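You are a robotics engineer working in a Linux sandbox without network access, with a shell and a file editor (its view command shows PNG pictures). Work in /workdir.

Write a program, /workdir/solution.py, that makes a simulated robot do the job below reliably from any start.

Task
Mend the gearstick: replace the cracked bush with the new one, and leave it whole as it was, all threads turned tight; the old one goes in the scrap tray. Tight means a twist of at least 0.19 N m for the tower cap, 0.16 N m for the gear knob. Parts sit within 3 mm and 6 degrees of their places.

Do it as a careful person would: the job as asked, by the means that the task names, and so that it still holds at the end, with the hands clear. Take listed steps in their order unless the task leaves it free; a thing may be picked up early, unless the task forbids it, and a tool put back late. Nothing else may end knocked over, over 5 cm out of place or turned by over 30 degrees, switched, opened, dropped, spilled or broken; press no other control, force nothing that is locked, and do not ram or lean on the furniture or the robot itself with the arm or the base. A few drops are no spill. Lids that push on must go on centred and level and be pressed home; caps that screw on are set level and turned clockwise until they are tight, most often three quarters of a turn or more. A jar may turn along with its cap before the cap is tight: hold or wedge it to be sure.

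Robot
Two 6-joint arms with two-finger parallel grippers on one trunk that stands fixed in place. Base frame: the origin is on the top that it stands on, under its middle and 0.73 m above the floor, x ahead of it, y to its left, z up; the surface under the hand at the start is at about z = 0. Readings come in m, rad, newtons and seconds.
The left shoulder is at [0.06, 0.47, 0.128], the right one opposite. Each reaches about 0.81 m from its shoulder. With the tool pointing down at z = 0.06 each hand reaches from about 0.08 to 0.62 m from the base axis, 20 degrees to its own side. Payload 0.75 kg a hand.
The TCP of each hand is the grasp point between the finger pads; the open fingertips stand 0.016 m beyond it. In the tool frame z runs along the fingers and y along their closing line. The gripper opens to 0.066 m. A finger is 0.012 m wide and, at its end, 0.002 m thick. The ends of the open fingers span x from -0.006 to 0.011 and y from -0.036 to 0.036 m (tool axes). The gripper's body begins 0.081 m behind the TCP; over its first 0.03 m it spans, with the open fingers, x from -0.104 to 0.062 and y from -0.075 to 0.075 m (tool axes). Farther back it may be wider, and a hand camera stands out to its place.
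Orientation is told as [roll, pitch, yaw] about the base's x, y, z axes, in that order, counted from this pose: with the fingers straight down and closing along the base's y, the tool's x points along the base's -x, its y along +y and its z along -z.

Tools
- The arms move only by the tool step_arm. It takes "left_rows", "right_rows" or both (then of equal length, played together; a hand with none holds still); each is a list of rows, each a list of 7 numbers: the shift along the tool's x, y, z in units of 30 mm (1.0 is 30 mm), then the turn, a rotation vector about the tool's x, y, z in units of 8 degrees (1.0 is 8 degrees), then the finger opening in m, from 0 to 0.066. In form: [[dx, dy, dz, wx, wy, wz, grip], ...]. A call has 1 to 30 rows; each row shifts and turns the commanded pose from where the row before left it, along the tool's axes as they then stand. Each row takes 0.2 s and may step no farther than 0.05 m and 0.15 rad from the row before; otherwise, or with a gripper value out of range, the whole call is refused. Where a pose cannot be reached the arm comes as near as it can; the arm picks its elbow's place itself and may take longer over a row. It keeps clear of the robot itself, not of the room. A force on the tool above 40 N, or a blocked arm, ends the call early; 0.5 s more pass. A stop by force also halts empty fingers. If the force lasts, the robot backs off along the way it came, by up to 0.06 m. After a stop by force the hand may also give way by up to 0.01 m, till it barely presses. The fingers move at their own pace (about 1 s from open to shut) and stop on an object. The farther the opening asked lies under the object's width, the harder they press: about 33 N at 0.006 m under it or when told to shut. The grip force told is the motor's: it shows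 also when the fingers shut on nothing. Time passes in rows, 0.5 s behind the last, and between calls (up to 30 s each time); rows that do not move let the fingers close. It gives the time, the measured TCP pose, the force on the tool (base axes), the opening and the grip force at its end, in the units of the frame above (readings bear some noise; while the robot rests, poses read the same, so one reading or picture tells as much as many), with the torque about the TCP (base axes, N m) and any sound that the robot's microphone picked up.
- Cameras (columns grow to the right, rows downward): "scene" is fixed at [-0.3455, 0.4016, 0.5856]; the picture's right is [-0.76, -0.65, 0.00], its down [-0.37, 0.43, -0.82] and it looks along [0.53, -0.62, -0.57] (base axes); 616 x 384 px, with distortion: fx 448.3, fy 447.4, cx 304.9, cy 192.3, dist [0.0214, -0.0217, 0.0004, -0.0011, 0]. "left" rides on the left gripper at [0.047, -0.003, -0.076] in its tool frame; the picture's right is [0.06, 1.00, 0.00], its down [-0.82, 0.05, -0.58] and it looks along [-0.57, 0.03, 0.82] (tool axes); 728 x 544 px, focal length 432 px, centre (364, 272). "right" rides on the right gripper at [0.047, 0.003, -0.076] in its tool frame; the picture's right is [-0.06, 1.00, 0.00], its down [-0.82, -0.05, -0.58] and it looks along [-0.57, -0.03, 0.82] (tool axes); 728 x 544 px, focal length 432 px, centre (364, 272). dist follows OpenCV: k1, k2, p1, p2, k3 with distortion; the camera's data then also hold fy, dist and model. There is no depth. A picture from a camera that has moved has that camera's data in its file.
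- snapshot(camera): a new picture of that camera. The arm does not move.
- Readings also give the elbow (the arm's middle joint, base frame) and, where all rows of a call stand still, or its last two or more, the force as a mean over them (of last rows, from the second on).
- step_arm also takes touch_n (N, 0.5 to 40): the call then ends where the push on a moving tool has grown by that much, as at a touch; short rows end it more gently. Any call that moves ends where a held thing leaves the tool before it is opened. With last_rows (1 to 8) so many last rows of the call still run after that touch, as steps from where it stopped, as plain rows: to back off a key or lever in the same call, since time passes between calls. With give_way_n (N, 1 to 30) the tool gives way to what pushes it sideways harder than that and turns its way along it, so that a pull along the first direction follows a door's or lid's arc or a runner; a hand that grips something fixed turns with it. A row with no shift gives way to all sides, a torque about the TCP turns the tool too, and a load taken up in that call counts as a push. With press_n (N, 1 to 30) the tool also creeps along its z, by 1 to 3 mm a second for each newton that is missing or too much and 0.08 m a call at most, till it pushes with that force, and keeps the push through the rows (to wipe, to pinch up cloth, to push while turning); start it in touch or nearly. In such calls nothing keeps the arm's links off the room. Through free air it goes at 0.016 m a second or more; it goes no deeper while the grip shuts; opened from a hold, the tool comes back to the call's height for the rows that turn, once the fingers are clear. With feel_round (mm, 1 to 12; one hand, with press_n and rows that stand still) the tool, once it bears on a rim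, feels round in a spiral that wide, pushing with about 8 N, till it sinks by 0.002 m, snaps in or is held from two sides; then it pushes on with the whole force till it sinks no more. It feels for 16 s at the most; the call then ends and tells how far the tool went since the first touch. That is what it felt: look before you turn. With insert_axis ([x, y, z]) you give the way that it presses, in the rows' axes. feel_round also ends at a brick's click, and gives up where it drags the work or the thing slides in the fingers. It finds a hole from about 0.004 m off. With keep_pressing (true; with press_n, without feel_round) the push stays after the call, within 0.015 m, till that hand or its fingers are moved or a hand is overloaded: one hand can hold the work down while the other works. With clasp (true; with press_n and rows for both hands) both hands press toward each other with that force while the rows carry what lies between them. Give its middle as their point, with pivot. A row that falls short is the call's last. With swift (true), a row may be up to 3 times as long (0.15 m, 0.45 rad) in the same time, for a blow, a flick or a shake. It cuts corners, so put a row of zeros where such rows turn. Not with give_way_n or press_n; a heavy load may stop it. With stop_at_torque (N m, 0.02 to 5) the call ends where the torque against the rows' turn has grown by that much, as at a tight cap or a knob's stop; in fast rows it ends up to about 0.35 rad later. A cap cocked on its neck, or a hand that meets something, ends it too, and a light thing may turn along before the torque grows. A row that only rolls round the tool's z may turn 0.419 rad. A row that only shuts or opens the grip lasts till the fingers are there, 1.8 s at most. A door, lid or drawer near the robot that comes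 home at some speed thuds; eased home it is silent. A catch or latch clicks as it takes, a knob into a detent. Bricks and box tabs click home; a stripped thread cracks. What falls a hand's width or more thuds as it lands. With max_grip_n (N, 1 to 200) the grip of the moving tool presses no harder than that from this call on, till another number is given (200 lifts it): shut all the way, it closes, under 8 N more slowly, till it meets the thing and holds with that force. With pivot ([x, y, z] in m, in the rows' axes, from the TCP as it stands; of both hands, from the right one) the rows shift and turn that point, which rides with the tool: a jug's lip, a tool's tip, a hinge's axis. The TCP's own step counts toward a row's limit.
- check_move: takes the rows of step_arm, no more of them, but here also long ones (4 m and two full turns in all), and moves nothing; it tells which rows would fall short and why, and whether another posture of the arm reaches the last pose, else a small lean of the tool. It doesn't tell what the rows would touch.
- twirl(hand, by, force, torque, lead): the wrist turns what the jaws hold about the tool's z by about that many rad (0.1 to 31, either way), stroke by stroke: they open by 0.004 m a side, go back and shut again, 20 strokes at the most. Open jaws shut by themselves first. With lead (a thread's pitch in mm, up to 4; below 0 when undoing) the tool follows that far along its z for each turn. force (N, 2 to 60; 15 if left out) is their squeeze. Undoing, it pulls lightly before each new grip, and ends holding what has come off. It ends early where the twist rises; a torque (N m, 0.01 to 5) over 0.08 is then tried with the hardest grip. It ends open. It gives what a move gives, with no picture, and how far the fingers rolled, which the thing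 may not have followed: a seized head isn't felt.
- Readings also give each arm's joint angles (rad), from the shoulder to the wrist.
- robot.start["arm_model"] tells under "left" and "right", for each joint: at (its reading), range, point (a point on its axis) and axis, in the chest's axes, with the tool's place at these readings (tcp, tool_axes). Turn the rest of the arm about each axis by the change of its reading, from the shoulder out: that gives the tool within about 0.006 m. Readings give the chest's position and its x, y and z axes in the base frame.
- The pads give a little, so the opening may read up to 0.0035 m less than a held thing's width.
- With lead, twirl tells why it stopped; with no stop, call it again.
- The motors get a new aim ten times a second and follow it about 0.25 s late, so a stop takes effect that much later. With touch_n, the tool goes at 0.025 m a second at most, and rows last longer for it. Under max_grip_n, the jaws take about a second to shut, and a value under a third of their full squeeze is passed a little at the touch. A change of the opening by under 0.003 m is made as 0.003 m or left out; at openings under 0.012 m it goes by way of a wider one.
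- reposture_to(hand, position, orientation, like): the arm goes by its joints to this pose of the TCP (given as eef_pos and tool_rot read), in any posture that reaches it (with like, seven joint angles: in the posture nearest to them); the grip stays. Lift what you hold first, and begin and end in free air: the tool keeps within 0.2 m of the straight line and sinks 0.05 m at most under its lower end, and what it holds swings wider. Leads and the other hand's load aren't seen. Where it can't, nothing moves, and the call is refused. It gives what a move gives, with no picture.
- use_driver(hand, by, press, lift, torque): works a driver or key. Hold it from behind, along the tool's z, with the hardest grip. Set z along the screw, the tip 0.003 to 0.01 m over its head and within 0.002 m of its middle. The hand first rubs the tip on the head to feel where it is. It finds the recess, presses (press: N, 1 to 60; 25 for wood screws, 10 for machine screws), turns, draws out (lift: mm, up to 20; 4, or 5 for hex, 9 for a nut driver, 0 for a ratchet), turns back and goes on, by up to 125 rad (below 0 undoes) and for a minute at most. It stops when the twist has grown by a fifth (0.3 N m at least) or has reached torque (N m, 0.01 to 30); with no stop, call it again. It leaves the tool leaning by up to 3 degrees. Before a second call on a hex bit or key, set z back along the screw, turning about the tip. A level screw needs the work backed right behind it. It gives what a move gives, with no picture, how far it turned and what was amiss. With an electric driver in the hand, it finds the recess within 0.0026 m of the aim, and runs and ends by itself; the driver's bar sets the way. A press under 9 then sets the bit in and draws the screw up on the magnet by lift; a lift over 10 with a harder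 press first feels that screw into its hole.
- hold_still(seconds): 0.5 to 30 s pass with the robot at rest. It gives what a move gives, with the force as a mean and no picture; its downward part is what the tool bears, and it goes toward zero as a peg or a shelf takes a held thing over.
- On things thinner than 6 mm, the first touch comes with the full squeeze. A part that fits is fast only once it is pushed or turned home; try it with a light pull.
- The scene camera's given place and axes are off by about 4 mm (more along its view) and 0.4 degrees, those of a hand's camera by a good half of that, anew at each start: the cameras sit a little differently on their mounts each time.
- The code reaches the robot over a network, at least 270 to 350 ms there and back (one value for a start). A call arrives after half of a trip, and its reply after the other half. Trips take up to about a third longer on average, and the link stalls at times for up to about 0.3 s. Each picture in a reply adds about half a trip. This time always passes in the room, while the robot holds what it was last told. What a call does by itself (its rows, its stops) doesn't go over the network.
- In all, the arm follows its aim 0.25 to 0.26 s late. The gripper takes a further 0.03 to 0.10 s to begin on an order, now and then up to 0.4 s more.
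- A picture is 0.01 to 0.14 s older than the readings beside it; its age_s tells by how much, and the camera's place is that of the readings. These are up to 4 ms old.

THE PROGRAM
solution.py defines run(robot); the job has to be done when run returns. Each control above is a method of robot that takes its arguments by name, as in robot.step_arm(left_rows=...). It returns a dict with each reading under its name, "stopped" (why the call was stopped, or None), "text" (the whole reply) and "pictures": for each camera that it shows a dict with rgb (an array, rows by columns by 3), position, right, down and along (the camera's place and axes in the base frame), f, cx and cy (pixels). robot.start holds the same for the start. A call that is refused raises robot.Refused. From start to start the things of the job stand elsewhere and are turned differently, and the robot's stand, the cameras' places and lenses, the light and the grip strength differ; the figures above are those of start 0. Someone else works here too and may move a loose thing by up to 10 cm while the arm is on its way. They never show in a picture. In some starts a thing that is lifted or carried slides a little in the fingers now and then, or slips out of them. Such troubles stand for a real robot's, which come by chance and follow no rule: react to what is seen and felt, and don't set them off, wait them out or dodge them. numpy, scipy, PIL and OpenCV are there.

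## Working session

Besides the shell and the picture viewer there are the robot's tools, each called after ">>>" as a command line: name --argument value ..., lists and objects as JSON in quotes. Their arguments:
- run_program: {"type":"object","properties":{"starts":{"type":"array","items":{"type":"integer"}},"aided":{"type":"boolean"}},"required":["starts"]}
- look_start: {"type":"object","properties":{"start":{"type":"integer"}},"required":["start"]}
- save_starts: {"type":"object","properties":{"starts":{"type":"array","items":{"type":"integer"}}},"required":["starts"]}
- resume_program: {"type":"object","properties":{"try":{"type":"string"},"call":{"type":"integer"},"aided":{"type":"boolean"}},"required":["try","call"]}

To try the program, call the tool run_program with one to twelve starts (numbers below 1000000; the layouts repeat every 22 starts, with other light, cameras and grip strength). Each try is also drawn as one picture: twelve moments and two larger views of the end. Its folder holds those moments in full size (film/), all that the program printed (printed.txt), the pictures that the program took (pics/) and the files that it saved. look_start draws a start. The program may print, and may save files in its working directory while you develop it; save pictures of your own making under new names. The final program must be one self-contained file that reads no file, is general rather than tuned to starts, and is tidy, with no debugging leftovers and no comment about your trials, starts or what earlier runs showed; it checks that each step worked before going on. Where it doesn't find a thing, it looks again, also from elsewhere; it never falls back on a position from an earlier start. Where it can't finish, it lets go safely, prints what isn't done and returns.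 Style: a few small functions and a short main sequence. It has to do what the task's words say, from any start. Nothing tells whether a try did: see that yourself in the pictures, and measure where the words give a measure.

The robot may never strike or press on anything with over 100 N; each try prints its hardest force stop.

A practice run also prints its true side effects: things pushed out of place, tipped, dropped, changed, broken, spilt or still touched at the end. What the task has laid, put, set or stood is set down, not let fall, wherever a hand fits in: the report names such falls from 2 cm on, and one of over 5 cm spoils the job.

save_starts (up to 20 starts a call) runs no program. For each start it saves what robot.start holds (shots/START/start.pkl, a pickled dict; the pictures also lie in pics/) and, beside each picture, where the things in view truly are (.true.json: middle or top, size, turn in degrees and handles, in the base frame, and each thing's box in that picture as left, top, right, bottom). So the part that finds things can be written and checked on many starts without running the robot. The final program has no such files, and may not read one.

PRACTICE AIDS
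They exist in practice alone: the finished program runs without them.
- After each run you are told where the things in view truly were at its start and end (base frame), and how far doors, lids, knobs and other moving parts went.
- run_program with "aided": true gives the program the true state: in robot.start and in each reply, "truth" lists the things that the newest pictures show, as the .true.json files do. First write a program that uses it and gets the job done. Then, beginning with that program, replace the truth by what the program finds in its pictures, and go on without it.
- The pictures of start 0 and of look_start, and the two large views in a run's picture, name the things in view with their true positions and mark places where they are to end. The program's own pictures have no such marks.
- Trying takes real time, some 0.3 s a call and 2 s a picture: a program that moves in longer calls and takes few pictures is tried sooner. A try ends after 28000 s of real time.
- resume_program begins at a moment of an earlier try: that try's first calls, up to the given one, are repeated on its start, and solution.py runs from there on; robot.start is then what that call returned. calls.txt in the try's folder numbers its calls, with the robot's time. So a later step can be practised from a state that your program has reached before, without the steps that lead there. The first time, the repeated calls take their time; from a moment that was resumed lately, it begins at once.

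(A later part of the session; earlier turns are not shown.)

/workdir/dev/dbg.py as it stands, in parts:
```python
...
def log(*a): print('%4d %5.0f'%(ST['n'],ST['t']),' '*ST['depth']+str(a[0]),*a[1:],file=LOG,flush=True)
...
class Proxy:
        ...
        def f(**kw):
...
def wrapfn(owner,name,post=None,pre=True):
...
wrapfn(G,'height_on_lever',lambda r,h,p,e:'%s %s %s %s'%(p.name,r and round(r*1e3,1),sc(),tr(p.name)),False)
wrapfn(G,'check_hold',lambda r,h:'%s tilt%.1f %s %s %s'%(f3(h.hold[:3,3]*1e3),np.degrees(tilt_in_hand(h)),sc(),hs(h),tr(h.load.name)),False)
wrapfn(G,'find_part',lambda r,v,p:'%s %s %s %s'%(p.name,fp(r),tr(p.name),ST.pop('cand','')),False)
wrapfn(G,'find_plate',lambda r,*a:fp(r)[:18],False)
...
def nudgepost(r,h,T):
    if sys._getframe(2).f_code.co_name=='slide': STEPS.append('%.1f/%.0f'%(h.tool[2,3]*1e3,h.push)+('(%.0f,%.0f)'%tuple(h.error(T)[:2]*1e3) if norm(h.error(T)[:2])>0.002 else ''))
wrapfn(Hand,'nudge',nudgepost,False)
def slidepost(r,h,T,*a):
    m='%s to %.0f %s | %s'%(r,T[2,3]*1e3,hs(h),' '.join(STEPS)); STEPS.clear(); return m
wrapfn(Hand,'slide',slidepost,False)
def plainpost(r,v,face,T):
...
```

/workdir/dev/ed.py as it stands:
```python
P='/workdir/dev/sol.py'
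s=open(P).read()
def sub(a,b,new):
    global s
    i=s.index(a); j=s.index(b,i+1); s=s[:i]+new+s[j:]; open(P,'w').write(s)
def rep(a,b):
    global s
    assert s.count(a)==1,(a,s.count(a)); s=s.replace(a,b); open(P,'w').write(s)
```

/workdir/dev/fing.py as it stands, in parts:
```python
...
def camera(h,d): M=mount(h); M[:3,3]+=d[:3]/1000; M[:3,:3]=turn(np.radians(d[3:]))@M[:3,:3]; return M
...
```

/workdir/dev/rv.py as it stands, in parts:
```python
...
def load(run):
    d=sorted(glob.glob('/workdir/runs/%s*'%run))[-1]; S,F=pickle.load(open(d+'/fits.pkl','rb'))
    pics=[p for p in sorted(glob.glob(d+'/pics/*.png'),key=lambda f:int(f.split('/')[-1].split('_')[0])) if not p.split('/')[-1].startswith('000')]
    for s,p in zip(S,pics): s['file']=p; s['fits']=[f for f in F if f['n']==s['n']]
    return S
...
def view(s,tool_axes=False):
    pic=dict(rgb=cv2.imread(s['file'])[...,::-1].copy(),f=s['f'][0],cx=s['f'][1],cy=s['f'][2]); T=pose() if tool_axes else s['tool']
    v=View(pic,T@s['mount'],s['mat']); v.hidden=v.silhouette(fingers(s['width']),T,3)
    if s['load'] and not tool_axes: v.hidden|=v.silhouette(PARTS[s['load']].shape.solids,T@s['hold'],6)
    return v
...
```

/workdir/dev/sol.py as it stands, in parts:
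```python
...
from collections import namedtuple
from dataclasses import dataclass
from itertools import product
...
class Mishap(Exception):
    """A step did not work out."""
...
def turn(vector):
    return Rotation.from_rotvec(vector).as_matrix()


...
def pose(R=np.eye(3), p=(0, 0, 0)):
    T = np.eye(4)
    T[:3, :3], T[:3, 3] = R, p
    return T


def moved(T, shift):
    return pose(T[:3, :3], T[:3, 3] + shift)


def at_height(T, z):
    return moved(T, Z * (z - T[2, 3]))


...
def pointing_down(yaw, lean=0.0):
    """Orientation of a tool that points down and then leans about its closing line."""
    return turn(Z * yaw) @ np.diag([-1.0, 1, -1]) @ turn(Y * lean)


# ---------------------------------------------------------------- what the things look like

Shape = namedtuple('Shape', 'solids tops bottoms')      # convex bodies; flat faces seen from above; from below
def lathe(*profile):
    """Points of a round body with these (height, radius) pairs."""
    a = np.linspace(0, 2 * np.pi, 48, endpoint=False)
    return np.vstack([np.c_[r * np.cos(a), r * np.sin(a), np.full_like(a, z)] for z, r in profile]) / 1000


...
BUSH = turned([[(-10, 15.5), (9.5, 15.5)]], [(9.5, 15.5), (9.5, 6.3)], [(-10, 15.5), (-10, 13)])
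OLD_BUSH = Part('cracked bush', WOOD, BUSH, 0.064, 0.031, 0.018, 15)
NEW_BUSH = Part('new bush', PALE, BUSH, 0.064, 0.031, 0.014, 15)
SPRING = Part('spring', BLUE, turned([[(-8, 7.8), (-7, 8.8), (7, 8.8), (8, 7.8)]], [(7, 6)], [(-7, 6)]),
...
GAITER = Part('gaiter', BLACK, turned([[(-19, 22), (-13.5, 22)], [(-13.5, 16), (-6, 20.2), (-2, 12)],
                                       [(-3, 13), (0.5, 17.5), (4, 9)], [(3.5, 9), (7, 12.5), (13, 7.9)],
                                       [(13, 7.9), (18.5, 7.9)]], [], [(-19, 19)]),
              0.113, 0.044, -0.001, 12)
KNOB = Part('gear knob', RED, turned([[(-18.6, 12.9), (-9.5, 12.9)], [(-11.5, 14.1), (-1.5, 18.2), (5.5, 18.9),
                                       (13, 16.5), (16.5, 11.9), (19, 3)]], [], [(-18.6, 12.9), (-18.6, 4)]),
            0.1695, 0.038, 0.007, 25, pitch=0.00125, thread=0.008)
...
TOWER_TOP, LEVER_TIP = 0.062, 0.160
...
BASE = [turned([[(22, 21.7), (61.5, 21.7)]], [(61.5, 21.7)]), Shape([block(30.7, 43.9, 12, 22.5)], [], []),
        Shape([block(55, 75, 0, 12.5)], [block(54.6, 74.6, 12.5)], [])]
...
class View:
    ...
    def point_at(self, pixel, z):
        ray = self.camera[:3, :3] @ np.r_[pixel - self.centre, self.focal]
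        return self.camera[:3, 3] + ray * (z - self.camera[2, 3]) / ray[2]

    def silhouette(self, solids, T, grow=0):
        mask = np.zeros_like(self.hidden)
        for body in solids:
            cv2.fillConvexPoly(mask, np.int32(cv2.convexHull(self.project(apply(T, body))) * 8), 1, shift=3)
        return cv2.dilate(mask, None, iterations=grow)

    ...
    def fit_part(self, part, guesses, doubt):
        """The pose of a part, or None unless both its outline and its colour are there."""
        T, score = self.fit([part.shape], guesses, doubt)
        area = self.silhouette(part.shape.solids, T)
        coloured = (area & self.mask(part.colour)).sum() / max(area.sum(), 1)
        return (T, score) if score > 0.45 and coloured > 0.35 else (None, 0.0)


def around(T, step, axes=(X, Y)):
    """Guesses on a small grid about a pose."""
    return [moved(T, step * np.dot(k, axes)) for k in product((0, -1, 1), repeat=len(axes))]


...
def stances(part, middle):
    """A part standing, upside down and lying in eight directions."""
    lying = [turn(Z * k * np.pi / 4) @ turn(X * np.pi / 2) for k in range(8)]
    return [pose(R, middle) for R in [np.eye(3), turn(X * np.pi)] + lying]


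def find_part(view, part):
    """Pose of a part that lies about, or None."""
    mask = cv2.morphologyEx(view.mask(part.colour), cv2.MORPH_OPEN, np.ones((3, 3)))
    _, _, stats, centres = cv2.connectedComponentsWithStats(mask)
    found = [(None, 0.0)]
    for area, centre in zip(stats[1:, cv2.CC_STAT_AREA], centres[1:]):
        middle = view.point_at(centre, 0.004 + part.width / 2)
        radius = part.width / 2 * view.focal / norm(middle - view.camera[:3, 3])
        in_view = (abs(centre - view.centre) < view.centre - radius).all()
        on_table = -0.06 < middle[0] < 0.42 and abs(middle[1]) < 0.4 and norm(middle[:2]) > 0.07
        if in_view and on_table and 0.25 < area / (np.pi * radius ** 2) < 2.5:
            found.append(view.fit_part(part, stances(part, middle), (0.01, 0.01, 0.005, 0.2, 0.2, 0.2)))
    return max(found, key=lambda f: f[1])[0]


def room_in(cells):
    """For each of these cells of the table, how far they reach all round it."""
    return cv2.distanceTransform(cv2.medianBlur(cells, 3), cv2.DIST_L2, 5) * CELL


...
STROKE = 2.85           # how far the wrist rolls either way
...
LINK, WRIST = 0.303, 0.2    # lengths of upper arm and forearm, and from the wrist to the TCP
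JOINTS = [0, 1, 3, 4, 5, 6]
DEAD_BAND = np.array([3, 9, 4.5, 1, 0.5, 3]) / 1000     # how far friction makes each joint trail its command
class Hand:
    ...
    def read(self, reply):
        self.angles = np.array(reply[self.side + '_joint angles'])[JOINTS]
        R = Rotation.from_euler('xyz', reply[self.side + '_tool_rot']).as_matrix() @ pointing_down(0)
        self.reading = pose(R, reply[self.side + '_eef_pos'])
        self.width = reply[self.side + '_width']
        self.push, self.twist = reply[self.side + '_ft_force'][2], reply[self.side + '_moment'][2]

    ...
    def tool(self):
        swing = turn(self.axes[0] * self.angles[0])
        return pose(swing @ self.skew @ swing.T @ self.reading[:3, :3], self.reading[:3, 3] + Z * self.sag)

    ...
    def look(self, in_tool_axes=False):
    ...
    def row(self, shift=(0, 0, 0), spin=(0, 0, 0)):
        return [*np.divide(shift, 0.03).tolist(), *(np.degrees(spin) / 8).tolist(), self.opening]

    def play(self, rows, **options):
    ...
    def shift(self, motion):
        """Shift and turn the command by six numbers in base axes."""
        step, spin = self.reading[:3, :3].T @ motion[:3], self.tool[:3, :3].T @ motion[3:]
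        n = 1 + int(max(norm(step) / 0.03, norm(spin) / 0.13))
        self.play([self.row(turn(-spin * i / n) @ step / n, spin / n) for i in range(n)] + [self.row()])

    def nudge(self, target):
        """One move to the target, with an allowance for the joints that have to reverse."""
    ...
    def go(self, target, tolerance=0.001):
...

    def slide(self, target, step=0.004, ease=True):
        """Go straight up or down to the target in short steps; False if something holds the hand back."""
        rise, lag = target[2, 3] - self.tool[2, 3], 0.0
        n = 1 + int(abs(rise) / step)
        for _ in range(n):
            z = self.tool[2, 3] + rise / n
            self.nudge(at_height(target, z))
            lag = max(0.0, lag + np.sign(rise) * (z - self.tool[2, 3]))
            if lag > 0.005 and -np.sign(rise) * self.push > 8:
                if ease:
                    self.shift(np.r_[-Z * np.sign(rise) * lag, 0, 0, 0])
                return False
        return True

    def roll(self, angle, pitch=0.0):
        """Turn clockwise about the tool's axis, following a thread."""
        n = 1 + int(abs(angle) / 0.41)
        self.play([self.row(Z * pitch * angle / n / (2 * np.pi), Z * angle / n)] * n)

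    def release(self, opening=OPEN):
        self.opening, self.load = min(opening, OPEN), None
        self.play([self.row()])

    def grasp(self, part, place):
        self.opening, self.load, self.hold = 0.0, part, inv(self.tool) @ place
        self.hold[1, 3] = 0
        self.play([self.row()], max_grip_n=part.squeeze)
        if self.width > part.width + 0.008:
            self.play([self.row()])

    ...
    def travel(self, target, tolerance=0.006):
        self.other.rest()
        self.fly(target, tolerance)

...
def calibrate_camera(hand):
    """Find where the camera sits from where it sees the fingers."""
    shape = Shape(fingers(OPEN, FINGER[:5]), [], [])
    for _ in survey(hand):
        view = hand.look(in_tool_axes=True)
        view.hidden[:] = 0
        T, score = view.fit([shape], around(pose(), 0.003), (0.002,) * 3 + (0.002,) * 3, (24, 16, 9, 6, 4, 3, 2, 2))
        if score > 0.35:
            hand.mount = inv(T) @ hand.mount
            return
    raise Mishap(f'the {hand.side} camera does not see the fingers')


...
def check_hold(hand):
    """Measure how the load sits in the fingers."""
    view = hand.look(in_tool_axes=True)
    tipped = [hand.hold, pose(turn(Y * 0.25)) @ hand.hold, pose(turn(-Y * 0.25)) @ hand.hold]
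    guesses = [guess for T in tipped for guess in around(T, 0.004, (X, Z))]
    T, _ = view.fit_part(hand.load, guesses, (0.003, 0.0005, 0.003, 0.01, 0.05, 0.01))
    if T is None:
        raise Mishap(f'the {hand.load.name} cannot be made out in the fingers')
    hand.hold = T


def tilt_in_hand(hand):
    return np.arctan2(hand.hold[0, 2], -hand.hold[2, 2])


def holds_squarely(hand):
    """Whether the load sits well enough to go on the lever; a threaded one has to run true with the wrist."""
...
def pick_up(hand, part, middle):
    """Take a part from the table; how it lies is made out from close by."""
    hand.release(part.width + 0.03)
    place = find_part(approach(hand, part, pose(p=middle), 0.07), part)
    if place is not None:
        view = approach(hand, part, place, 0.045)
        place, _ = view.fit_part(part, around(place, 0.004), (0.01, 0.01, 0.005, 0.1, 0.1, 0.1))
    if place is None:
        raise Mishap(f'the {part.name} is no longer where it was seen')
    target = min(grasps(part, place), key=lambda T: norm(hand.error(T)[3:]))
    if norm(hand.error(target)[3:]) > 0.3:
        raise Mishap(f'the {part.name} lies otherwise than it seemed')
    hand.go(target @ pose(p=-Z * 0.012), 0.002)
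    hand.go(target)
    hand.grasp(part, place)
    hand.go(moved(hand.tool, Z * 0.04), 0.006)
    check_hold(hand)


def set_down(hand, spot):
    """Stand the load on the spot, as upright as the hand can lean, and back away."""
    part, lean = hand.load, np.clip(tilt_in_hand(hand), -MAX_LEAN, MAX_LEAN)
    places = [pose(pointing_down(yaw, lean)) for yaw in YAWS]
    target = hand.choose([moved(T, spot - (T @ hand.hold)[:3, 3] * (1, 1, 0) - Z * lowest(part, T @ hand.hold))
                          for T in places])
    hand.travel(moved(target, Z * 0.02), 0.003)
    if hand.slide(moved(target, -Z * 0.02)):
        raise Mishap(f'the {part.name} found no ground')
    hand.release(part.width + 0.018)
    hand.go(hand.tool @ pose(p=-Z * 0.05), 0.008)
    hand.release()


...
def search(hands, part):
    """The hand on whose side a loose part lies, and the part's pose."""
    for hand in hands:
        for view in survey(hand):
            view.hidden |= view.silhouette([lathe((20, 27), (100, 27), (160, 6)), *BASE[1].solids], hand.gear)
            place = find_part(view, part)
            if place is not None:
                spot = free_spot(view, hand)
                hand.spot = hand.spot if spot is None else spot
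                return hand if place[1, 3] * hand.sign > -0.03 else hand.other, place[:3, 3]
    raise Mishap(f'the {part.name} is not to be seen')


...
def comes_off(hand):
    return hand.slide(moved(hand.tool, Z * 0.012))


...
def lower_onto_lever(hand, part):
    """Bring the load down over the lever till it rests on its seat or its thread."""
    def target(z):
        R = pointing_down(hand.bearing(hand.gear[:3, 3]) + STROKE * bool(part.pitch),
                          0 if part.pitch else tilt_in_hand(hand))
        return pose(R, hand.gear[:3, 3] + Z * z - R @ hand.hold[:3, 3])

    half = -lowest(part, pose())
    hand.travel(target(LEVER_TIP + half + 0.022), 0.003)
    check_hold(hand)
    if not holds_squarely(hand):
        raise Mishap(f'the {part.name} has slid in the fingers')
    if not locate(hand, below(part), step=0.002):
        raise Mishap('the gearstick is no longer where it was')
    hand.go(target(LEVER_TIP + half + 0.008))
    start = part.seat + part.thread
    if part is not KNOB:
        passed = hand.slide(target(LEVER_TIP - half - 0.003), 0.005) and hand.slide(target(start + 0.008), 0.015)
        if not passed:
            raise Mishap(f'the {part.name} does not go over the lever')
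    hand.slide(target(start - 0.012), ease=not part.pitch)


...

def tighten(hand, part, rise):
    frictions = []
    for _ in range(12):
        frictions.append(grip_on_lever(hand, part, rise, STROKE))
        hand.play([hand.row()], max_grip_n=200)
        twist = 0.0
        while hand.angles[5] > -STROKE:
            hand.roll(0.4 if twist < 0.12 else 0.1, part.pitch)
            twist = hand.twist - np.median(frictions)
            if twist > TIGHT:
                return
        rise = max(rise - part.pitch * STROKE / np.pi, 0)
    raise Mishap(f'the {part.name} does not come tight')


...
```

```bash
cd /workdir/dev; python3 - <<'E'
from ed import *
rep("from dataclasses import dataclass","from dataclasses import dataclass, replace")
rep("0.113, 0.044, -0.001, 12)","0.113, 0.044, -0.001, 8)")
rep("BUSH, 0.064, 0.031, 0.014, 15)","BUSH, 0.064, 0.031, 0.016, 20)")
rep("BUSH, 0.064, 0.031, 0.018, 15)","BUSH, 0.064, 0.031, 0.018, 20)")
rep('''"""The pose of a part, or None unless both its outline and its colour are there."""''','''"""The pose of a part and how well it matches; no pose unless both its outline and its colour are there."""''')
rep("return (T, score) if score > 0.45","return (T, score * coloured) if score > 0.45")
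sub("def find_part(","def room_in(",'''def find_part(view, part, gear):
    """Pose of a part that lies about in full view, or None."""
    view.hidden |= view.silhouette([lathe((20, 27), (100, 27), (160, 6)), *BASE[1].solids], gear)
    margin = cv2.distanceTransform(np.pad(1 - view.hidden, 1), cv2.DIST_L2, 5)
    mask = cv2.morphologyEx(view.mask(part.colour), cv2.MORPH_OPEN, np.ones((3, 3)))
    _, _, stats, centres = cv2.connectedComponentsWithStats(mask)
    found = [(None, 0.36)]
    for area, centre in zip(stats[1:, cv2.CC_STAT_AREA], centres[1:]):
        middle = view.point_at(centre, 0.004 + part.width / 2)
        distance = norm(middle - view.camera[:3, 3])
        radius = part.width / 2 * view.focal / distance
        in_view = margin[int(centre[1]), int(centre[0])] > 0.8 * radius and distance < 0.55
        on_table = -0.06 < middle[0] < 0.42 and abs(middle[1]) < 0.42 and norm(middle[:2]) > 0.07
        if in_view and on_table and 0.25 < area / (np.pi * radius ** 2) < 2.5:
            found.append(view.fit_part(part, stances(part, middle), (0.01, 0.01, 0.005, 0.2, 0.2, 0.2)))
    return max(found, key=lambda f: f[1])[0]


''')
rep("0.07), part)","0.07), part, hand.gear)")
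sub("            view.hidden |= view.silhouette([lathe((20, 27), (100","            if place is not None:\n                spot","            place = find_part(view, part, hand.gear)\n")
rep("    place = find_part(view, part)\n","    place = find_part(view, part, hand.gear)\n")
sub("    def slide(self","    def roll(",'''    def slide(self, target, step=0.004):
        """Go straight up or down to the target in short steps; False if something holds the hand back."""
        rise, lag = target[2, 3] - self.tool[2, 3], 0.0
        n = 1 + int(abs(rise) / step)
        for _ in range(n):
            z = self.tool[2, 3] + rise / n
            self.nudge(at_height(target, z))
            lag = max(0.0, lag + np.sign(rise) * (z - self.tool[2, 3]))
            if lag > 0.005 and -np.sign(rise) * self.push > 8:
                self.shift(np.r_[-Z * np.sign(rise) * lag, 0, 0, 0])
                return False
        return True

    def touch_down(self, target):
        """Sink towards the target till the push on the hand rises; returns by how many newtons."""
        pushes = []
        while self.tool[2, 3] > target[2, 3] and len(pushes) < 30:
            self.nudge(at_height(target, self.tool[2, 3] - 0.003))
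            pushes.append(self.push)
            if len(pushes) > 2 and self.push > np.median(pushes[:4]) + 5:
                return self.push - np.median(pushes[:4])
        raise Mishap(f'the {self.load.name} found nothing to rest on')

    def ease(self, push):
        """Take this much push off the command."""
        self.shift(np.r_[Z * push / STIFFNESS, 0, 0, 0])

''')
rep("JOINTS = [0,","STIFFNESS = 1300        # N per metre that the command lies beyond a touch\nJOINTS = [0,")
sub("    def grasp(self","        self.play([self.row()], max_grip_n",'''    def grasp(self, part, place):
        place = inv(self.tool) @ place
        self.opening, self.load = 0.0, part
        self.hold = pose(pointing_down(0, tilt_of(place)), place[:3, 3] * (1, 0, 1))
''')
rep("def tilt_in_hand(hand):\n    return np.arctan2(hand.hold[0, 2], -hand.hold[2, 2])\n\n\n","")
rep("# ---------------------------------------------------------------- what the things",'''def tilt_of(hold):
    """How far the tool has to lean for a part with this pose in tool axes to be upright."""
    return np.arctan2(hold[0, 2], -hold[2, 2])


# ---------------------------------------------------------------- what the things''')
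import ed
ed.s=ed.s.replace("tilt_in_hand(hand)","tilt_of(hand.hold)")
sub("    view = hand.look(in_tool_axes=True)\n    tipped","    if T is None:\n        raise Mishap(f'the {hand.load.name} cannot",'''    view, part = hand.look(in_tool_axes=True), hand.load
    if part is GAITER:
        squash = (1, min((hand.width + 0.001) / part.width, 1), 1)
        part = replace(part, shape=Shape(*([body * squash for body in group] for group in part.shape)))
    tipped = [hand.hold, pose(turn(Y * 0.25)) @ hand.hold, pose(turn(-Y * 0.25)) @ hand.hold]
    guesses = [guess for T in tipped for guess in around(T, 0.004, (X, Z))]
    T, _ = view.fit_part(part, guesses, (0.003, 0.0005, 0.003, 0.01, 0.05, 0.01))
''')
sub("    if hand.slide(moved(target, -Z * 0.02)):","    hand.release(part.width + 0.018)","    hand.ease(hand.touch_down(moved(target, -Z * 0.02)))\n")
rep("hand.travel(moved(target, Z * 0.02), 0.003)","hand.travel(moved(target, Z * 0.024), 0.003)")
sub("    hand.go(target(LEVER_TIP + half + 0.008))","def tighten(",'''    hand.go(target(LEVER_TIP + half + 0.01))
    start = part.seat + part.thread
    if part is not KNOB:
        passed = hand.slide(target(LEVER_TIP - half - 0.003), 0.005) and hand.slide(target(start + 0.016), 0.015)
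        if not passed:
            raise Mishap(f'the {part.name} does not go over the lever')
    push = hand.touch_down(target(start - 0.014))
    hand.ease(push - 5 * bool(part.pitch))


def start_thread(hand, part):
    """Turn the load onto its thread; it is kept in the hand till a pull shows that it has caught."""
    for _ in range(3):
        hand.roll(2 * STROKE, part.pitch)
        if not comes_off(hand):
            return
        hand.roll(-2 * STROKE)
        hand.ease(hand.touch_down(moved(hand.tool, -Z * 0.03)) - 5)
    raise Mishap(f'the {part.name} does not catch its thread')


''')
rep("        while hand.angles[5] > -STROKE:\n","        while hand.angles[5] > 0.3 - STROKE:\n")
d=open('dbg.py').read()
d=d.replace("tilt_in_hand(h)","tilt_of(h.hold)").replace("lambda r,v,p:'%s %s %s %s'","lambda r,v,p,*a:'%s %s %s %s'")
d=d.replace("=='slide'"," in('slide','touch_down')").replace("wrapfn(Hand,'slide',slidepost,False)","wrapfn(Hand,'slide',lambda r,h,T,*a:slidepost(r,h,T)[:999 if not r or T[2,3]<0.2 else 42],False)\nwrapfn(Hand,'touch_down',lambda r,h,T:slidepost(round(r),h,T),False)")
open('dbg.py','w').write(d)
E
python3 -c "
from sol import *
for t in (0.3,-0.5,2.5): 
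    H=pose(pointing_down(0,t)); print(tilt_of(H),(pointing_down(1,tilt_of(H))@H[:3,:3])[:,2])"; ./mk
```

```text
-0.30000000000000004 [-2.58497637e-17 -1.54012673e-17  1.00000000e+00]
0.5 [-1.70743539e-17 -4.46296543e-18  1.00000000e+00]
-2.5 [6.19419795e-18 2.58459583e-18 1.00000000e+00]
```

```bash
cd /workdir/dev; python3 - <<'E'
from ed import *
rep("pointing_down(0, tilt_of(place))","pointing_down(0, -tilt_of(place))")
E
./mk; cat > S <<'E'
#!/bin/bash
# summary of the tries of one run
for d in /workdir/runs/$1*; do echo "== $(basename $d) $(tail -1 $d/calls.txt) | $(tail -1 $d/printed.txt | cut -c1-100)"; sed -E 's/  */ /g' $d/log.txt | grep -E "MISHAP|!!|Traceback|Error|$2" | cut -c1-${3:-190}; done
E
chmod +x S
```

```text
(no output)
```

>>> run_program --starts '[0,8,2]' --aided true

```text
start 0: the program ran to its end; ended at 1431 s after 995 calls; force stops 0; side effects: none; picture: runs/032_start0/film.png
truly, at the start (base frame, m): gearstick middle [0.18, -0.015, 0.031], turned -90.0 degrees; gear lever rod middle [0.18, -0.015, 0.093], turned -90.0 degrees; new bush middle [0.116, 0.21, 0.019], turned -60.0 degrees; lever gaiter middle [0.18, -0.015, 0.113], turned -90.0 degrees; tower cap middle [0.18, -0.015, 0.077], turned -90.0 degrees; gear knob middle [0.18, -0.015, 0.169], turned -90.0 degrees; yellow test lead middle [0.353, -0.48, 0.003]; blue test lead middle [0.353, -0.54, 0.003]; yellow plug middle [0.509, -0.46, 0.007], turned 90.0 degrees; yellow plug middle [0.509, -0.5, 0.007], turned 90.0 degrees; blue plug middle [0.509, -0.52, 0.007], turned 90.0 degrees; blue plug middle [0.509, -0.56, 0.007], turned 90.0 degrees; gearstick leaflet middle [0.549, -0.11, 0.133], turned -78.0 degrees; spare parts board middle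 [0.176, 0.254, 0.005], turned -69.0 degrees; scrap tray middle [0.156, -0.307, 0.018], turned -116.0 degrees
truly, at the end (base frame, m): gearstick middle [0.18, -0.015, 0.031], turned -90.0 degrees; gear lever rod middle [0.18, -0.015, 0.093], turned -92.0 degrees; lever gaiter middle [0.18, -0.015, 0.113], turned -91.0 degrees; tower cap middle [0.18, -0.015, 0.077], turned 133.0 degrees; gear knob middle [0.18, -0.015, 0.169], turned 59.0 degrees; cracked bush middle [0.168, -0.281, 0.014], turned -105.0 degrees; scrap tray top [0.156, -0.307, 0.004], turned 64.0 degrees; spare parts board middle [0.182, 0.253, 0.005], turned -69.0 degrees; scrap tray middle [0.156, -0.307, 0.018], turned -116.0 degrees; yellow test lead middle [0.353, -0.48, 0.003]; blue test lead middle [0.353, -0.54, 0.003]; yellow plug middle [0.509, -0.46, 0.007], turned 90.0 degrees; yellow plug middle [0.509, -0.5, 0.007], turned 90.0 degrees; blue plug middle [0.509, -0.52, 0.007], turned 90.0 degrees; gearstick leaflet middle [0.549, -0.11, 0.133], turned -78.0 degrees; blue plug middle [0.509, -0.56, 0.007], turned 90.0 degrees
Trouble (put on the spring): the spring has slid in the fingers
Trouble (put on the gear knob): the gear knob lies otherwise than it seemed
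Trouble (put on the gear knob): the gear knob does not come tight
The gearstick is mended.

start 8: the program ran to its end; ended at 663 s after 410 calls; force stops 0; side effects: none; picture: runs/032_start8/film.png
truly, at the start (base frame, m): gearstick middle [0.13, -0.015, 0.031], turned -90.0 degrees; gear lever rod middle [0.13, -0.015, 0.093], turned -90.0 degrees; new bush middle [0.164, 0.094, 0.016], turned -7.0 degrees; lever gaiter middle [0.13, -0.015, 0.113], turned -90.0 degrees; tower cap middle [0.13, -0.015, 0.077], turned -90.0 degrees; gear knob middle [0.13, -0.015, 0.169], turned -90.0 degrees; scrap tray top [0.047, -0.214, 0.004], turned 95.0 degrees; yellow plug middle [0.459, -0.46, 0.007], turned 90.0 degrees; yellow plug middle [0.459, -0.5, 0.007], turned 90.0 degrees; gearstick leaflet middle [0.506, -0.032, 0.133], turned -93.0 degrees; blue plug middle [0.459, -0.52, 0.007], turned 90.0 degrees; yellow test lead middle [0.303, -0.48, 0.003]; blue plug middle [0.459, -0.56, 0.007], turned 90.0 degrees; blue test lead middle [0.303, -0.54, 0.003]; spare parts board middle [0.133, 0.223, 0.005], turned -101.0 degrees; scrap tray middle [0.047, -0.214, 0.018], turned -85.0 degrees
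truly, at the end (base frame, m): gearstick middle [0.13, -0.015, 0.031], turned -90.0 degrees; gear lever rod middle [0.13, -0.015, 0.093], turned -89.0 degrees; new bush middle [0.164, 0.094, 0.016], turned -7.0 degrees; lever spring middle [0.282, 0.177, 0.008], turned -68.0 degrees; lever gaiter middle [0.271, 0.105, 0.019], turned -67.0 degrees; tower cap middle [0.163, 0.17, 0.032], turned -23.0 degrees; gear knob middle [0.236, 0.044, 0.019], turned -111.0 degrees; cracked bush middle [0.044, -0.19, 0.014], turned -82.0 degrees; scrap tray top [0.047, -0.214, 0.004], turned 95.0 degrees; yellow test lead middle [0.303, -0.48, 0.003]; spare parts board middle [0.133, 0.223, 0.005], turned -101.0 degrees; yellow plug middle [0.459, -0.46, 0.007], turned 90.0 degrees; blue test lead middle [0.303, -0.54, 0.003]; yellow plug middle [0.459, -0.5, 0.007], turned 90.0 degrees; blue plug middle [0.459, -0.52, 0.007], turned 90.0 degrees; scrap tray middle [0.047, -0.214, 0.018], turned -85.0 degrees
Trouble (put on the new bush): the left hand has no room
Trouble (put on the new bush): the left hand has no room
Trouble (put on the new bush): the left hand has no room
Trouble (put on the new bush): the left hand has no room
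Trouble (put on the new bush): the left hand has no room
Not done: put on the new bush, put on the spring, put on the tower cap, put on the gaiter, put on the gear knob

start 2: the program ran to its end; ended at 1716 s after 1222 calls; force stops 0; side effects: none; picture: runs/032_start2/film.png
truly, at the start (base frame, m): gearstick middle [0.18, -0.015, 0.031], turned -90.0 degrees; gear lever rod middle [0.18, -0.015, 0.093], turned -90.0 degrees; new bush middle [0.217, 0.126, 0.016], turned 93.0 degrees; lever gaiter middle [0.18, -0.015, 0.113], turned -90.0 degrees; tower cap middle [0.18, -0.015, 0.077], turned -90.0 degrees; gear knob middle [0.18, -0.015, 0.169], turned -90.0 degrees; scrap tray top [0.106, -0.28, 0.004], turned 99.0 degrees; yellow test lead middle [0.353, -0.48, 0.003]; blue test lead middle [0.353, -0.54, 0.003]; yellow plug middle [0.509, -0.46, 0.007], turned 90.0 degrees; yellow plug middle [0.509, -0.5, 0.007], turned 90.0 degrees; blue plug middle [0.509, -0.52, 0.007], turned 90.0 degrees; blue plug middle [0.509, -0.56, 0.007], turned 90.0 degrees; gearstick leaflet middle [0.529, -0.07, 0.133], turned -73.0 degrees; spare parts board middle [0.129, 0.208, 0.005], turned -68.0 degrees; scrap tray middle [0.106, -0.28, 0.018], turned -81.0 degrees
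truly, at the end (base frame, m): gearstick middle [0.18, -0.008, 0.031], turned -81.0 degrees; gear lever rod middle [0.18, -0.008, 0.093], turned -83.0 degrees; lever gaiter middle [0.18, -0.008, 0.113], turned -87.0 degrees; tower cap middle [0.18, -0.008, 0.077], turned 148.0 degrees; gear knob middle [0.18, -0.008, 0.169], turned 68.0 degrees; cracked bush middle [0.109, -0.251, 0.014], turned -81.0 degrees; scrap tray top [0.106, -0.28, 0.004], turned 99.0 degrees; yellow test lead middle [0.353, -0.48, 0.003]; scrap tray middle [0.106, -0.28, 0.018], turned -81.0 degrees; spare parts board middle [0.129, 0.208, 0.005], turned -68.0 degrees; blue test lead middle [0.353, -0.54, 0.003]; yellow plug middle [0.509, -0.46, 0.007], turned 90.0 degrees; yellow plug middle [0.509, -0.5, 0.007], turned 90.0 degrees; blue plug middle [0.509, -0.52, 0.007], turned 90.0 degrees; gearstick leaflet middle [0.529, -0.07, 0.133], turned -73.0 degrees; blue plug middle [0.509, -0.56, 0.007], turned 90.0 degrees
Trouble (take off the gear knob): the gear knob sticks on the lever
Trouble (take off the tower cap): stopped in row 1 (left hand): the held thing left the tool; the commanded pose is now the measured one
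Trouble (put on the new bush): the new bush is not in the fingers
Trouble (put on the gear knob): the gear knob does not sit squarely in the fingers
Trouble (put on the gear knob): the gear knob does not sit squarely in the fingers
Trouble (put on the gear knob): the gear knob does not catch its thread
The gearstick is mended.
```

```bash
cd /workdir; ls runs | tail -3; dev/S 032 twists 170
```

```text
032_start0
032_start2
032_start8
== 032_start0 995 1431.2 s step_arm | The gearstick is mended.
 408 622 MISHAP the spring has slid in the fingers
 586 875 twists 0.16 0.13 0.14 0.18 0.17 0.12 0.18 0.13 0.14 0.14 0.18 0.15 0.16 0.17 l p[179.5 -16.2 89.6] w51.5 Fz4 Mz0.17 q7 -2.75
 606 901 twists 0.11 0.13 0.17 0.17 0.16 0.15 0.14 0.12 0.17 0.22 0.16 0.20 0.12 0.13 l p[179.6 -16.1 89.4] w51.5 Fz-2 Mz0.13 q7 -2.74
 618 918 twists 0.18 0.15 0.12 0.23 0.49 0.56 l p[179.8 -16.4 87.5] w51.7 Fz1 Mz0.56 q7 0.77
 729 1037 MISHAP the gear knob lies otherwise than it seemed
 857 1238 MISHAP the gear knob does not come tight
 889 1286 twists 0.15 0.17 0.18 0.16 0.15 0.15 0.13 0.17 0.15 0.13 0.16 0.14 0.16 0.18 l p[180.7 -16.3 184.2] w36.3 Fz1 Mz0.18 q7 -2.75
 910 1314 twists 0.13 0.13 0.12 0.13 0.13 0.13 0.12 0.13 0.14 0.19 0.13 0.18 0.14 0.14 l p[179.5 -15.2 180.5] w36.1 Fz0 Mz0.14 q7 -2.75
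 929 1339 twists 0.17 0.17 0.16 0.12 0.16 0.16 0.14 0.15 0.15 0.18 0.15 0.13 0.16 0.16 l p[181.5 -19.6 179.5] w36.3 Fz-0 Mz0.16 q7 -2.73
 950 1366 twists 0.18 0.10 0.12 0.12 0.14 0.14 0.16 0.18 0.17 0.16 0.18 0.13 0.17 0.11 l p[179.2 -16.5 181.6] w35.9 Fz-0 Mz0.11 q7 -2.75
 970 1392 twists 0.14 0.17 0.14 0.15 0.17 0.13 0.18 0.14 0.14 0.10 0.17 0.15 0.15 0.14 l p[180.2 -16.8 176.6] w36.3 Fz9 Mz0.14 q7 -2.74
 988 1417 twists 0.14 0.18 0.17 0.19 0.13 0.15 0.16 0.15 0.15 0.39 0.45 0.98 l p[180.7 -15.9 179.5] w36.1 Fz-2 Mz0.98 q7 -1.32
== 032_start2 1222 1716.0 s step_arm | The gearstick is mended.
 69 118 MISHAP the gear knob sticks on the lever
 235 380 !! stopped in row 1 (left hand): the held thing left the tool; the commanded pose is now the measured one []
 235 380 MISHAP stopped in row 1 (left hand): the held thing left the tool; the commanded pose is now the measured one
 407 624 MISHAP the new bush is not in the fingers
 594 871 twists 0.13 0.14 0.13 0.15 0.19 0.20 0.17 0.18 0.18 0.12 0.16 0.17 0.15 0.12 0.18 0.10 0.18 0.14 0.18 l p[184.8 0.8 90.5] w51.5 Fz-1 Mz0.18 q7 -2.93
 619 902 twists 0.11 0.12 0.13 0.16 0.14 0.15 0.09 0.10 0.17 0.10 0.21 0.15 0.14 0.08 0.11 l p[185.9 -1.0 89.7] w51.5 Fz1 Mz0.11 q7 -2.82
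 630 917 twists 0.17 0.15 0.16 0.38 0.46 0.62 l p[186.0 -0.2 87.4] w51.9 Fz-0 Mz0.62 q7 1.09
 837 1194 MISHAP the gear knob does not sit squarely in the fingers
 916 1296 !! None ['left hand out of reach, approached as far as the arm can: row 5 (row 5: joint 5 at its end (1 is at the shoulder); short by 0.006 m and 0.0 rad)']
 992 1396 MISHAP the gear knob does not sit squarely in the fingers
1064 1505 MISHAP the gear knob does not catch its thread
1097 1551 twists 0.09 0.09 0.12 0.10 0.15 0.16 0.13 0.14 0.13 0.15 0.14 0.10 0.15 0.14 l p[184.4 0.6 183.2] w36.3 Fz0 Mz0.14 q7 -2.73
1117 1577 twists 0.15 0.10 0.12 0.12 0.16 0.15 0.14 0.13 0.08 0.11 0.13 0.08 0.10 0.14 l p[185.9 0.3 180.8] w35.9 Fz-2 Mz0.14 q7 -2.72
1138 1604 twists 0.11 0.14 0.11 0.12 0.12 0.12 0.13 0.12 0.07 0.13 0.15 0.13 0.11 0.11 l p[184.7 0.7 182.8] w36.5 Fz-0 Mz0.11 q7 -2.74
1158 1629 twists 0.13 0.11 0.14 0.11 0.12 0.16 0.14 0.12 0.14 0.11 0.13 0.08 0.15 0.12 l p[186.1 -1.7 177.6] w35.9 Fz1 Mz0.12 q7 -2.73
1177 1653 twists 0.13 0.14 0.15 0.12 0.09 0.13 0.13 0.12 0.17 0.14 0.13 0.10 0.14 0.09 l p[184.7 0.5 177.6] w36.5 Fz-0 Mz0.09 q7 -2.72
1197 1679 twists 0.09 0.17 0.13 0.14 0.11 0.11 0.12 0.16 0.15 0.11 0.10 0.07 0.17 0.11 l p[187.2 -1.1 176.6] w35.9 Fz-0 Mz0.11 q7 -2.72
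1215 1702 twists 0.12 0.16 0.11 0.10 0.14 0.09 0.12 0.13 0.11 0.28 0.38 0.40 0.82 l p[184.8 1.0 176.8] w36.3 Fz0 Mz0.82 q7 -1.40
== 032_start8 410 662.3 s step_arm | Not done: put on the new bush, put on the spring, put on the tower cap, put on the gaiter, put on th
 343 557 MISHAP the left hand has no room
 359 582 MISHAP the left hand has no room
 374 604 MISHAP the left hand has no room
 389 628 MISHAP the left hand has no room
 404 651 MISHAP the left hand has no room
```

```bash
cd /workdir; cat > dev/R <<'E'
#!/bin/bash
# R run from to : log lines by call number
d=$(ls -d /workdir/runs/$1* | tail -1); awk -v a=$2 -v b=$3 '$1>=a && $1<=b' $d/log.txt | sed -E 's/, /,/g; s/  */ /g; s/^ ?([0-9]+) [0-9]+/\1/; s/ skew\[[^]]*\]//; s/the commanded pose.*//' | grep -vE "${4:-free_spot}" | cut -c1-${5:-200}
E
chmod +x dev/R; dev/R 032_start0 385 470 "free_spot|locate"; echo; dev/R 032_start0 690 875 "free_spot|locate"
```

```text
386 is_plain 0.26
386 height_on_lever new bush -1.4 sc0.74 c0.70 TRUE [180,-15,64] t0
386 put_on spring
387 height_on_lever spring None sc0.36 c0.00 TRUE [183,208,17] t0
390 find_part spring [184.6 206.1 12.9] ax[-1.1 -0.6 88.8] TRUE [183,208,17] t0 ['[184.6 206.1]sc0.92 c0.55']
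390 pick_up spring left
395 find_part spring [183.8 207.3 18.4] ax[-1.0 0.8 88.8] TRUE [183,208,17] t0 ['[183.8 207.3]sc0.77 c0.67']
398 fit_part [183.7 207.1 18.5] ax[-0.7 1.1 88.7] sc0.86 c0.72 TRUE [183,208,17] t0
401 grasp l p[182.9 208.1 27.7] w17.4 Fz2 Mz-0.05 q7 0.10
403 check_hold [-1.7 0.0 10.1] tilt3.6 sc0.81 c0.67 l p[182.1 208.2 67.3] w17.2 Fz-6 Mz0.09 q7 0.09 TRUE [182,208,57] t0
403 lower_onto_lever spring left
408 check_hold [-0.4 0.1 9.8] tilt15.0 sc0.77 c0.76 l p[179.6 -16.8 198.5] w17.2 Fz4 Mz0.12 q7 -0.02 TRUE [180,-16,188] t4
408 MISHAP the spring has slid in the fingers
408 let_go left
412 slide True to 220 l p[179.5 -17.5 222.0] w17.2 F
412 set_down left
421 touch_down 6 to -2 l p[233.1 246.6 28.2] w17.4 Fz9 Mz0.08 q7 0.10 | 38.4/3 35.1/3 32.5/3 29.5/5 28.2/9
425 put_on spring
429 height_on_lever spring None sc0.34 c0.00 TRUE [228,251,17] t0
432 find_part spring [229.2 250.3 12.4] ax[-0.7 -1.0 88.8] TRUE [228,251,17] t0 ['[229.2 250.3]sc0.98 c0.63']
432 pick_up spring left
437 find_part spring [228.5 250.2 17.9] ax[0.9 -1.0 -88.7] TRUE [228,251,17] t0 ['[228.5 250.2]sc0.80 c0.70']
440 fit_part [228.4 250.2 18.0] ax[1.0 -0.8 -88.7] sc0.85 c0.73 TRUE [228,251,17] t0
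443 grasp l p[226.7 251.5 26.8] w17.2 Fz1 Mz-0.08 q7 0.15
445 check_hold [-1.6 0.0 9.7] tilt-176.9 sc0.86 c0.71 l p[227.3 251.2 66.8] w17.2 Fz-6 Mz0.09 q7 0.15 TRUE [227,251,57] t0
445 set_down left
457 touch_down 12 to -2 l p[157.7 201.4 24.2] w17.4 Fz16 Mz-0.06 q7 -2.06 | 39.7/5 36.2/4 33.2/3 31.0/4 27.6/5 25.6/6 24.8/8 24.2/16
464 find_part spring [162.2 188.9 13.0] ax[-1.1 -0.4 88.9] TRUE [160,191,17] t0 ['[162.2 188.9]sc0.84 c0.55']
464 pick_up spring left
469 find_part spring [161.1 188.7 17.1] ax[-0.2 0.7 89.3] TRUE [160,191,17] t0 ['[161.1 188.7]sc0.82 c0.69']

690 check: left hand would fall short: row 2,3 (row 2: the arm is stretched; short by 0.034 m and 0.227 rad; another posture of the arm reac
691 check: left hand would fall short: row 2,3 (row 2: the arm is stretched; short by 0.034 m and 0.349 rad; another posture of the arm reac
692 check: left hand would fall short: row 2,3 (row 2: the arm is stretched; short by 0.034 m and 0.349 rad; another posture of the arm reac
693 check: left hand would fall short: row 2,3 (row 2: the arm is stretched; short by 0.034 m and 0.454 rad; another posture of the arm reac
694 check: left hand would fall short: row 2,3 (row 2: the arm is stretched; short by 0.034 m and 0.436 rad; another posture of the arm reac
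695 check: left hand would fall short: row 2,3 (row 2: the arm is stretched; short by 0.034 m and 0.576 rad; another posture of the arm reac
696 check: left hand would fall short: row 2,3 (row 2: the arm is stretched; short by 0.034 m and 0.576 rad; another posture of the arm reac
697 check: left hand would fall short: row 2,3 (row 2: the arm is stretched; short by 0.033 m and 0.663 rad; another posture of the arm reac
698 check: left hand would fall short: row 2,3 (row 2: the arm is stretched; short by 0.034 m and 0.663 rad; another posture of the arm reac
699 check: left hand would fall short: row 2,3 (row 2: the arm is stretched; short by 0.034 m and 0.803 rad; another posture of the arm reac
700 check: left hand would fall short: row 2,3 (row 2: the arm is stretched; short by 0.034 m and 0.785 rad; another posture of the arm reac
701 check: left hand would fall short: row 3,4 (row 3: the arm is stretched; short by 0.033 m and 0.89 rad; another posture of the arm reach
702 check: left hand would fall short: row 3,4 (row 3: the arm is stretched; short by 0.034 m and 0.908 rad; another posture of the arm reac
703 check: left hand would fall short: row 3,4 (row 3: the arm is stretched; short by 0.034 m and 1.03 rad; another posture of the arm reach
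704 check: left hand would fall short: row 3,4 (row 3: the arm is stretched; short by 0.035 m and 1.03 rad; another posture of the arm reach
705 check: left hand would fall short: row 3,4 (row 3: the arm is stretched; short by 0.034 m and 1.117 rad; another posture of the arm reac
706 check: left hand would fall short: row 3,4 (row 3: the arm is stretched; short by 0.035 m and 1.152 rad; another posture of the arm reac
707 check: left hand would fall short: row 2,3 (row 2: the arm is stretched; short by 0.055 m and 0.209 rad; no clear posture reaches the la
708 check: left hand would fall short: row 2,3 (row 2: the arm is stretched; short by 0.055 m and 0.279 rad; no clear posture reaches the la
709 check: left hand would fall short: row 2,3 (row 2: the arm is stretched; short by 0.055 m and 0.279 rad; no clear posture reaches the la
710 check: left hand would fall short: row 2,3 (row 2: the arm is stretched; short by 0.054 m and 0.419 rad; no clear posture reaches the la
711 check: left hand would fall short: row 2,3 (row 2: the arm is stretched; short by 0.054 m and 0.419 rad; no clear posture reaches the la
712 check: left hand would fall short: row 2,3 (row 2: joint 5 at its end (1 is at the shoulder); short by 0.053 m and 0.559 rad; no clear p
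713 check: left hand would fall short: row 2,3 (row 2: the arm is stretched; short by 0.053 m and 0.559 rad; no clear posture reaches the la
714 check: left hand would fall short: row 2,3 (row 2: joint 5 at its end (1 is at the shoulder); short by 0.051 m and 0.716 rad; another po
715 check: left hand would fall short: row 2,3 (row 2: joint 5 at its end (1 is at the shoulder); short by 0.051 m and 0.698 rad; another po
716 check: left hand would fall short: row 2,3 (row 2: the arm is stretched; short by 0.049 m and 0.855 rad; another posture of the arm reac
717 check: left hand would fall short: row 2,3 (row 2: the arm is stretched; short by 0.049 m and 0.82 rad; another posture of the arm reach
718 check: left hand would fall short: row 2,3 (row 2: the arm is stretched; short by 0.045 m and 0.925 rad; another posture of the arm reac
719 check: left hand would fall short: row 2 (row 2: the arm is stretched; short by 0.039 m and 0.908 rad; another posture of the arm reaches
720 check: left hand would fall short: row 3 (row 3: the arm is stretched; short by 0.032 m and 0.89 rad; another posture of the arm reaches 
729 fit_part [343.0 -39.5 17.8] ax[8.9 0.0 81.1] sc0.84 c0.97 TRUE [345,-39,19] t0
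729 MISHAP the gear knob lies otherwise than it seemed
729 put_on gear knob
734 height_on_lever gear knob None sc0.16 c0.00 TRUE [345,-39,19] t0
737 find_part gear knob None TRUE [345,-39,19] t0 
740 find_part gear knob None TRUE [345,-39,19] t0 
743 find_part gear knob [344.7 -36.7 19.5] ax[-0.7 -0.5 89.1] TRUE [345,-39,19] t0 ['[344.7 -36.7]sc0.95 c0.88']
743 pick_up gear knob right
751 find_part gear knob [343.1 -36.0 20.4] ax[1.2 0.2 88.8] TRUE [345,-39,19] t0 ['[343.1 -36.0]sc0.91 c0.98']
754 fit_part [342.8 -36.3 19.5] ax[2.0 0.0 88.0] sc0.95 c0.97 TRUE [345,-39,19] t0
758 grasp r p[342.3 -36.7 24.7] w36.1 Fz4 Mz-0.07 q7 0.00
760 check_hold [-0.7 0.2 4.7] tilt0.3 sc0.96 c0.90 r p[342.0 -37.0 58.8] w36.1 Fz-4 Mz0.07 q7 0.01 TRUE [344,-39,54] t1
760 lower_onto_lever gear knob right
766 check_hold [-0.7 0.2 4.8] tilt0.5 sc0.91 c0.88 r p[174.5 -12.1 207.6] w36.1 Fz2 Mz-0.13 q7 -2.79 TRUE [178,-16,202] t1
774 touch_down 6 to 168 r p[175.8 -10.6 181.0] w35.9 Fz10 Mz-0.09 q7 -2.79 | 192.1/2 189.5/4 185.7/3 182.7/4 180.9/7 181.0/10
775 start_thread gear knob right
780 slide True to 190 r p[177.0 -11.7 180.5] w34.3 Fz-6 Mz-0.11 q7 2.90 | 177.7/-4 177.8/-3 178.0/-7 180.5/-6
786 touch_down 13 to 151 r p[177.4 -8.9 178.3] w34.1 Fz14 Mz-0.15 q7 -2.79 | 181.3/1 180.7/0 178.6/-2 178.5/2 178.3/14(-1,-2)
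793 slide False to 188 r p[177.3 -8.9 179.3] w33.9 Fz2 Mz0.01 q7 2.90 | 176.5/-7 177.1/-7 179.5/-6 179.6/-14
793 tighten gear knob right
798 grasp r p[175.4 -12.2 183.2] w36.5 Fz-1 Mz-0.01 q7 -2.79
803 grasp r p[175.3 -12.1 180.9] w36.5 Fz1 Mz0.05 q7 -2.79
808 grasp r p[175.6 -12.2 180.6] w36.3 Fz0 Mz0.02 q7 -2.80
813 grasp r p[175.6 -12.1 181.0] w36.5 Fz1 Mz0.00 q7 -2.78
818 grasp r p[175.4 -12.3 179.7] w36.3 Fz2 Mz-0.03 q7 -2.80
823 grasp r p[175.8 -11.6 178.6] w35.6 Fz6 Mz0.18 q7 -2.78
829 grasp r p[175.7 -11.9 176.7] w34.5 Fz0 Mz0.10 q7 -2.79
834 grasp r p[176.1 -11.9 176.6] w34.5 Fz4 Mz-0.01 q7 -2.79
839 grasp r p[176.4 -13.0 176.0] w34.3 Fz1 Mz0.04 q7 -2.80
844 grasp r p[176.6 -12.1 176.2] w34.3 Fz0 Mz-0.02 q7 -2.78
849 grasp r p[175.5 -13.4 175.2] w34.1 Fz0 Mz0.08 q7 -2.80
856 grasp r p[176.4 -12.0 176.5] w34.3 Fz-0 Mz-0.11 q7 -2.80
857 MISHAP the gear knob does not come tight
857 let_go right
860 slide False to 220 r p[175.9 -12.3 179.0] w34.1 Fz1 Mz0.06 q7 -2.80 | 179.2/-10
863 put_on gear knob
868 height_on_lever gear knob 6.4 sc0.91 c0.94 TRUE [180,-15,176] t0
868 tighten gear knob left
874 grasp l p[180.5 -14.6 182.9] w36.3 Fz-1 Mz0.15 q7 2.83
```

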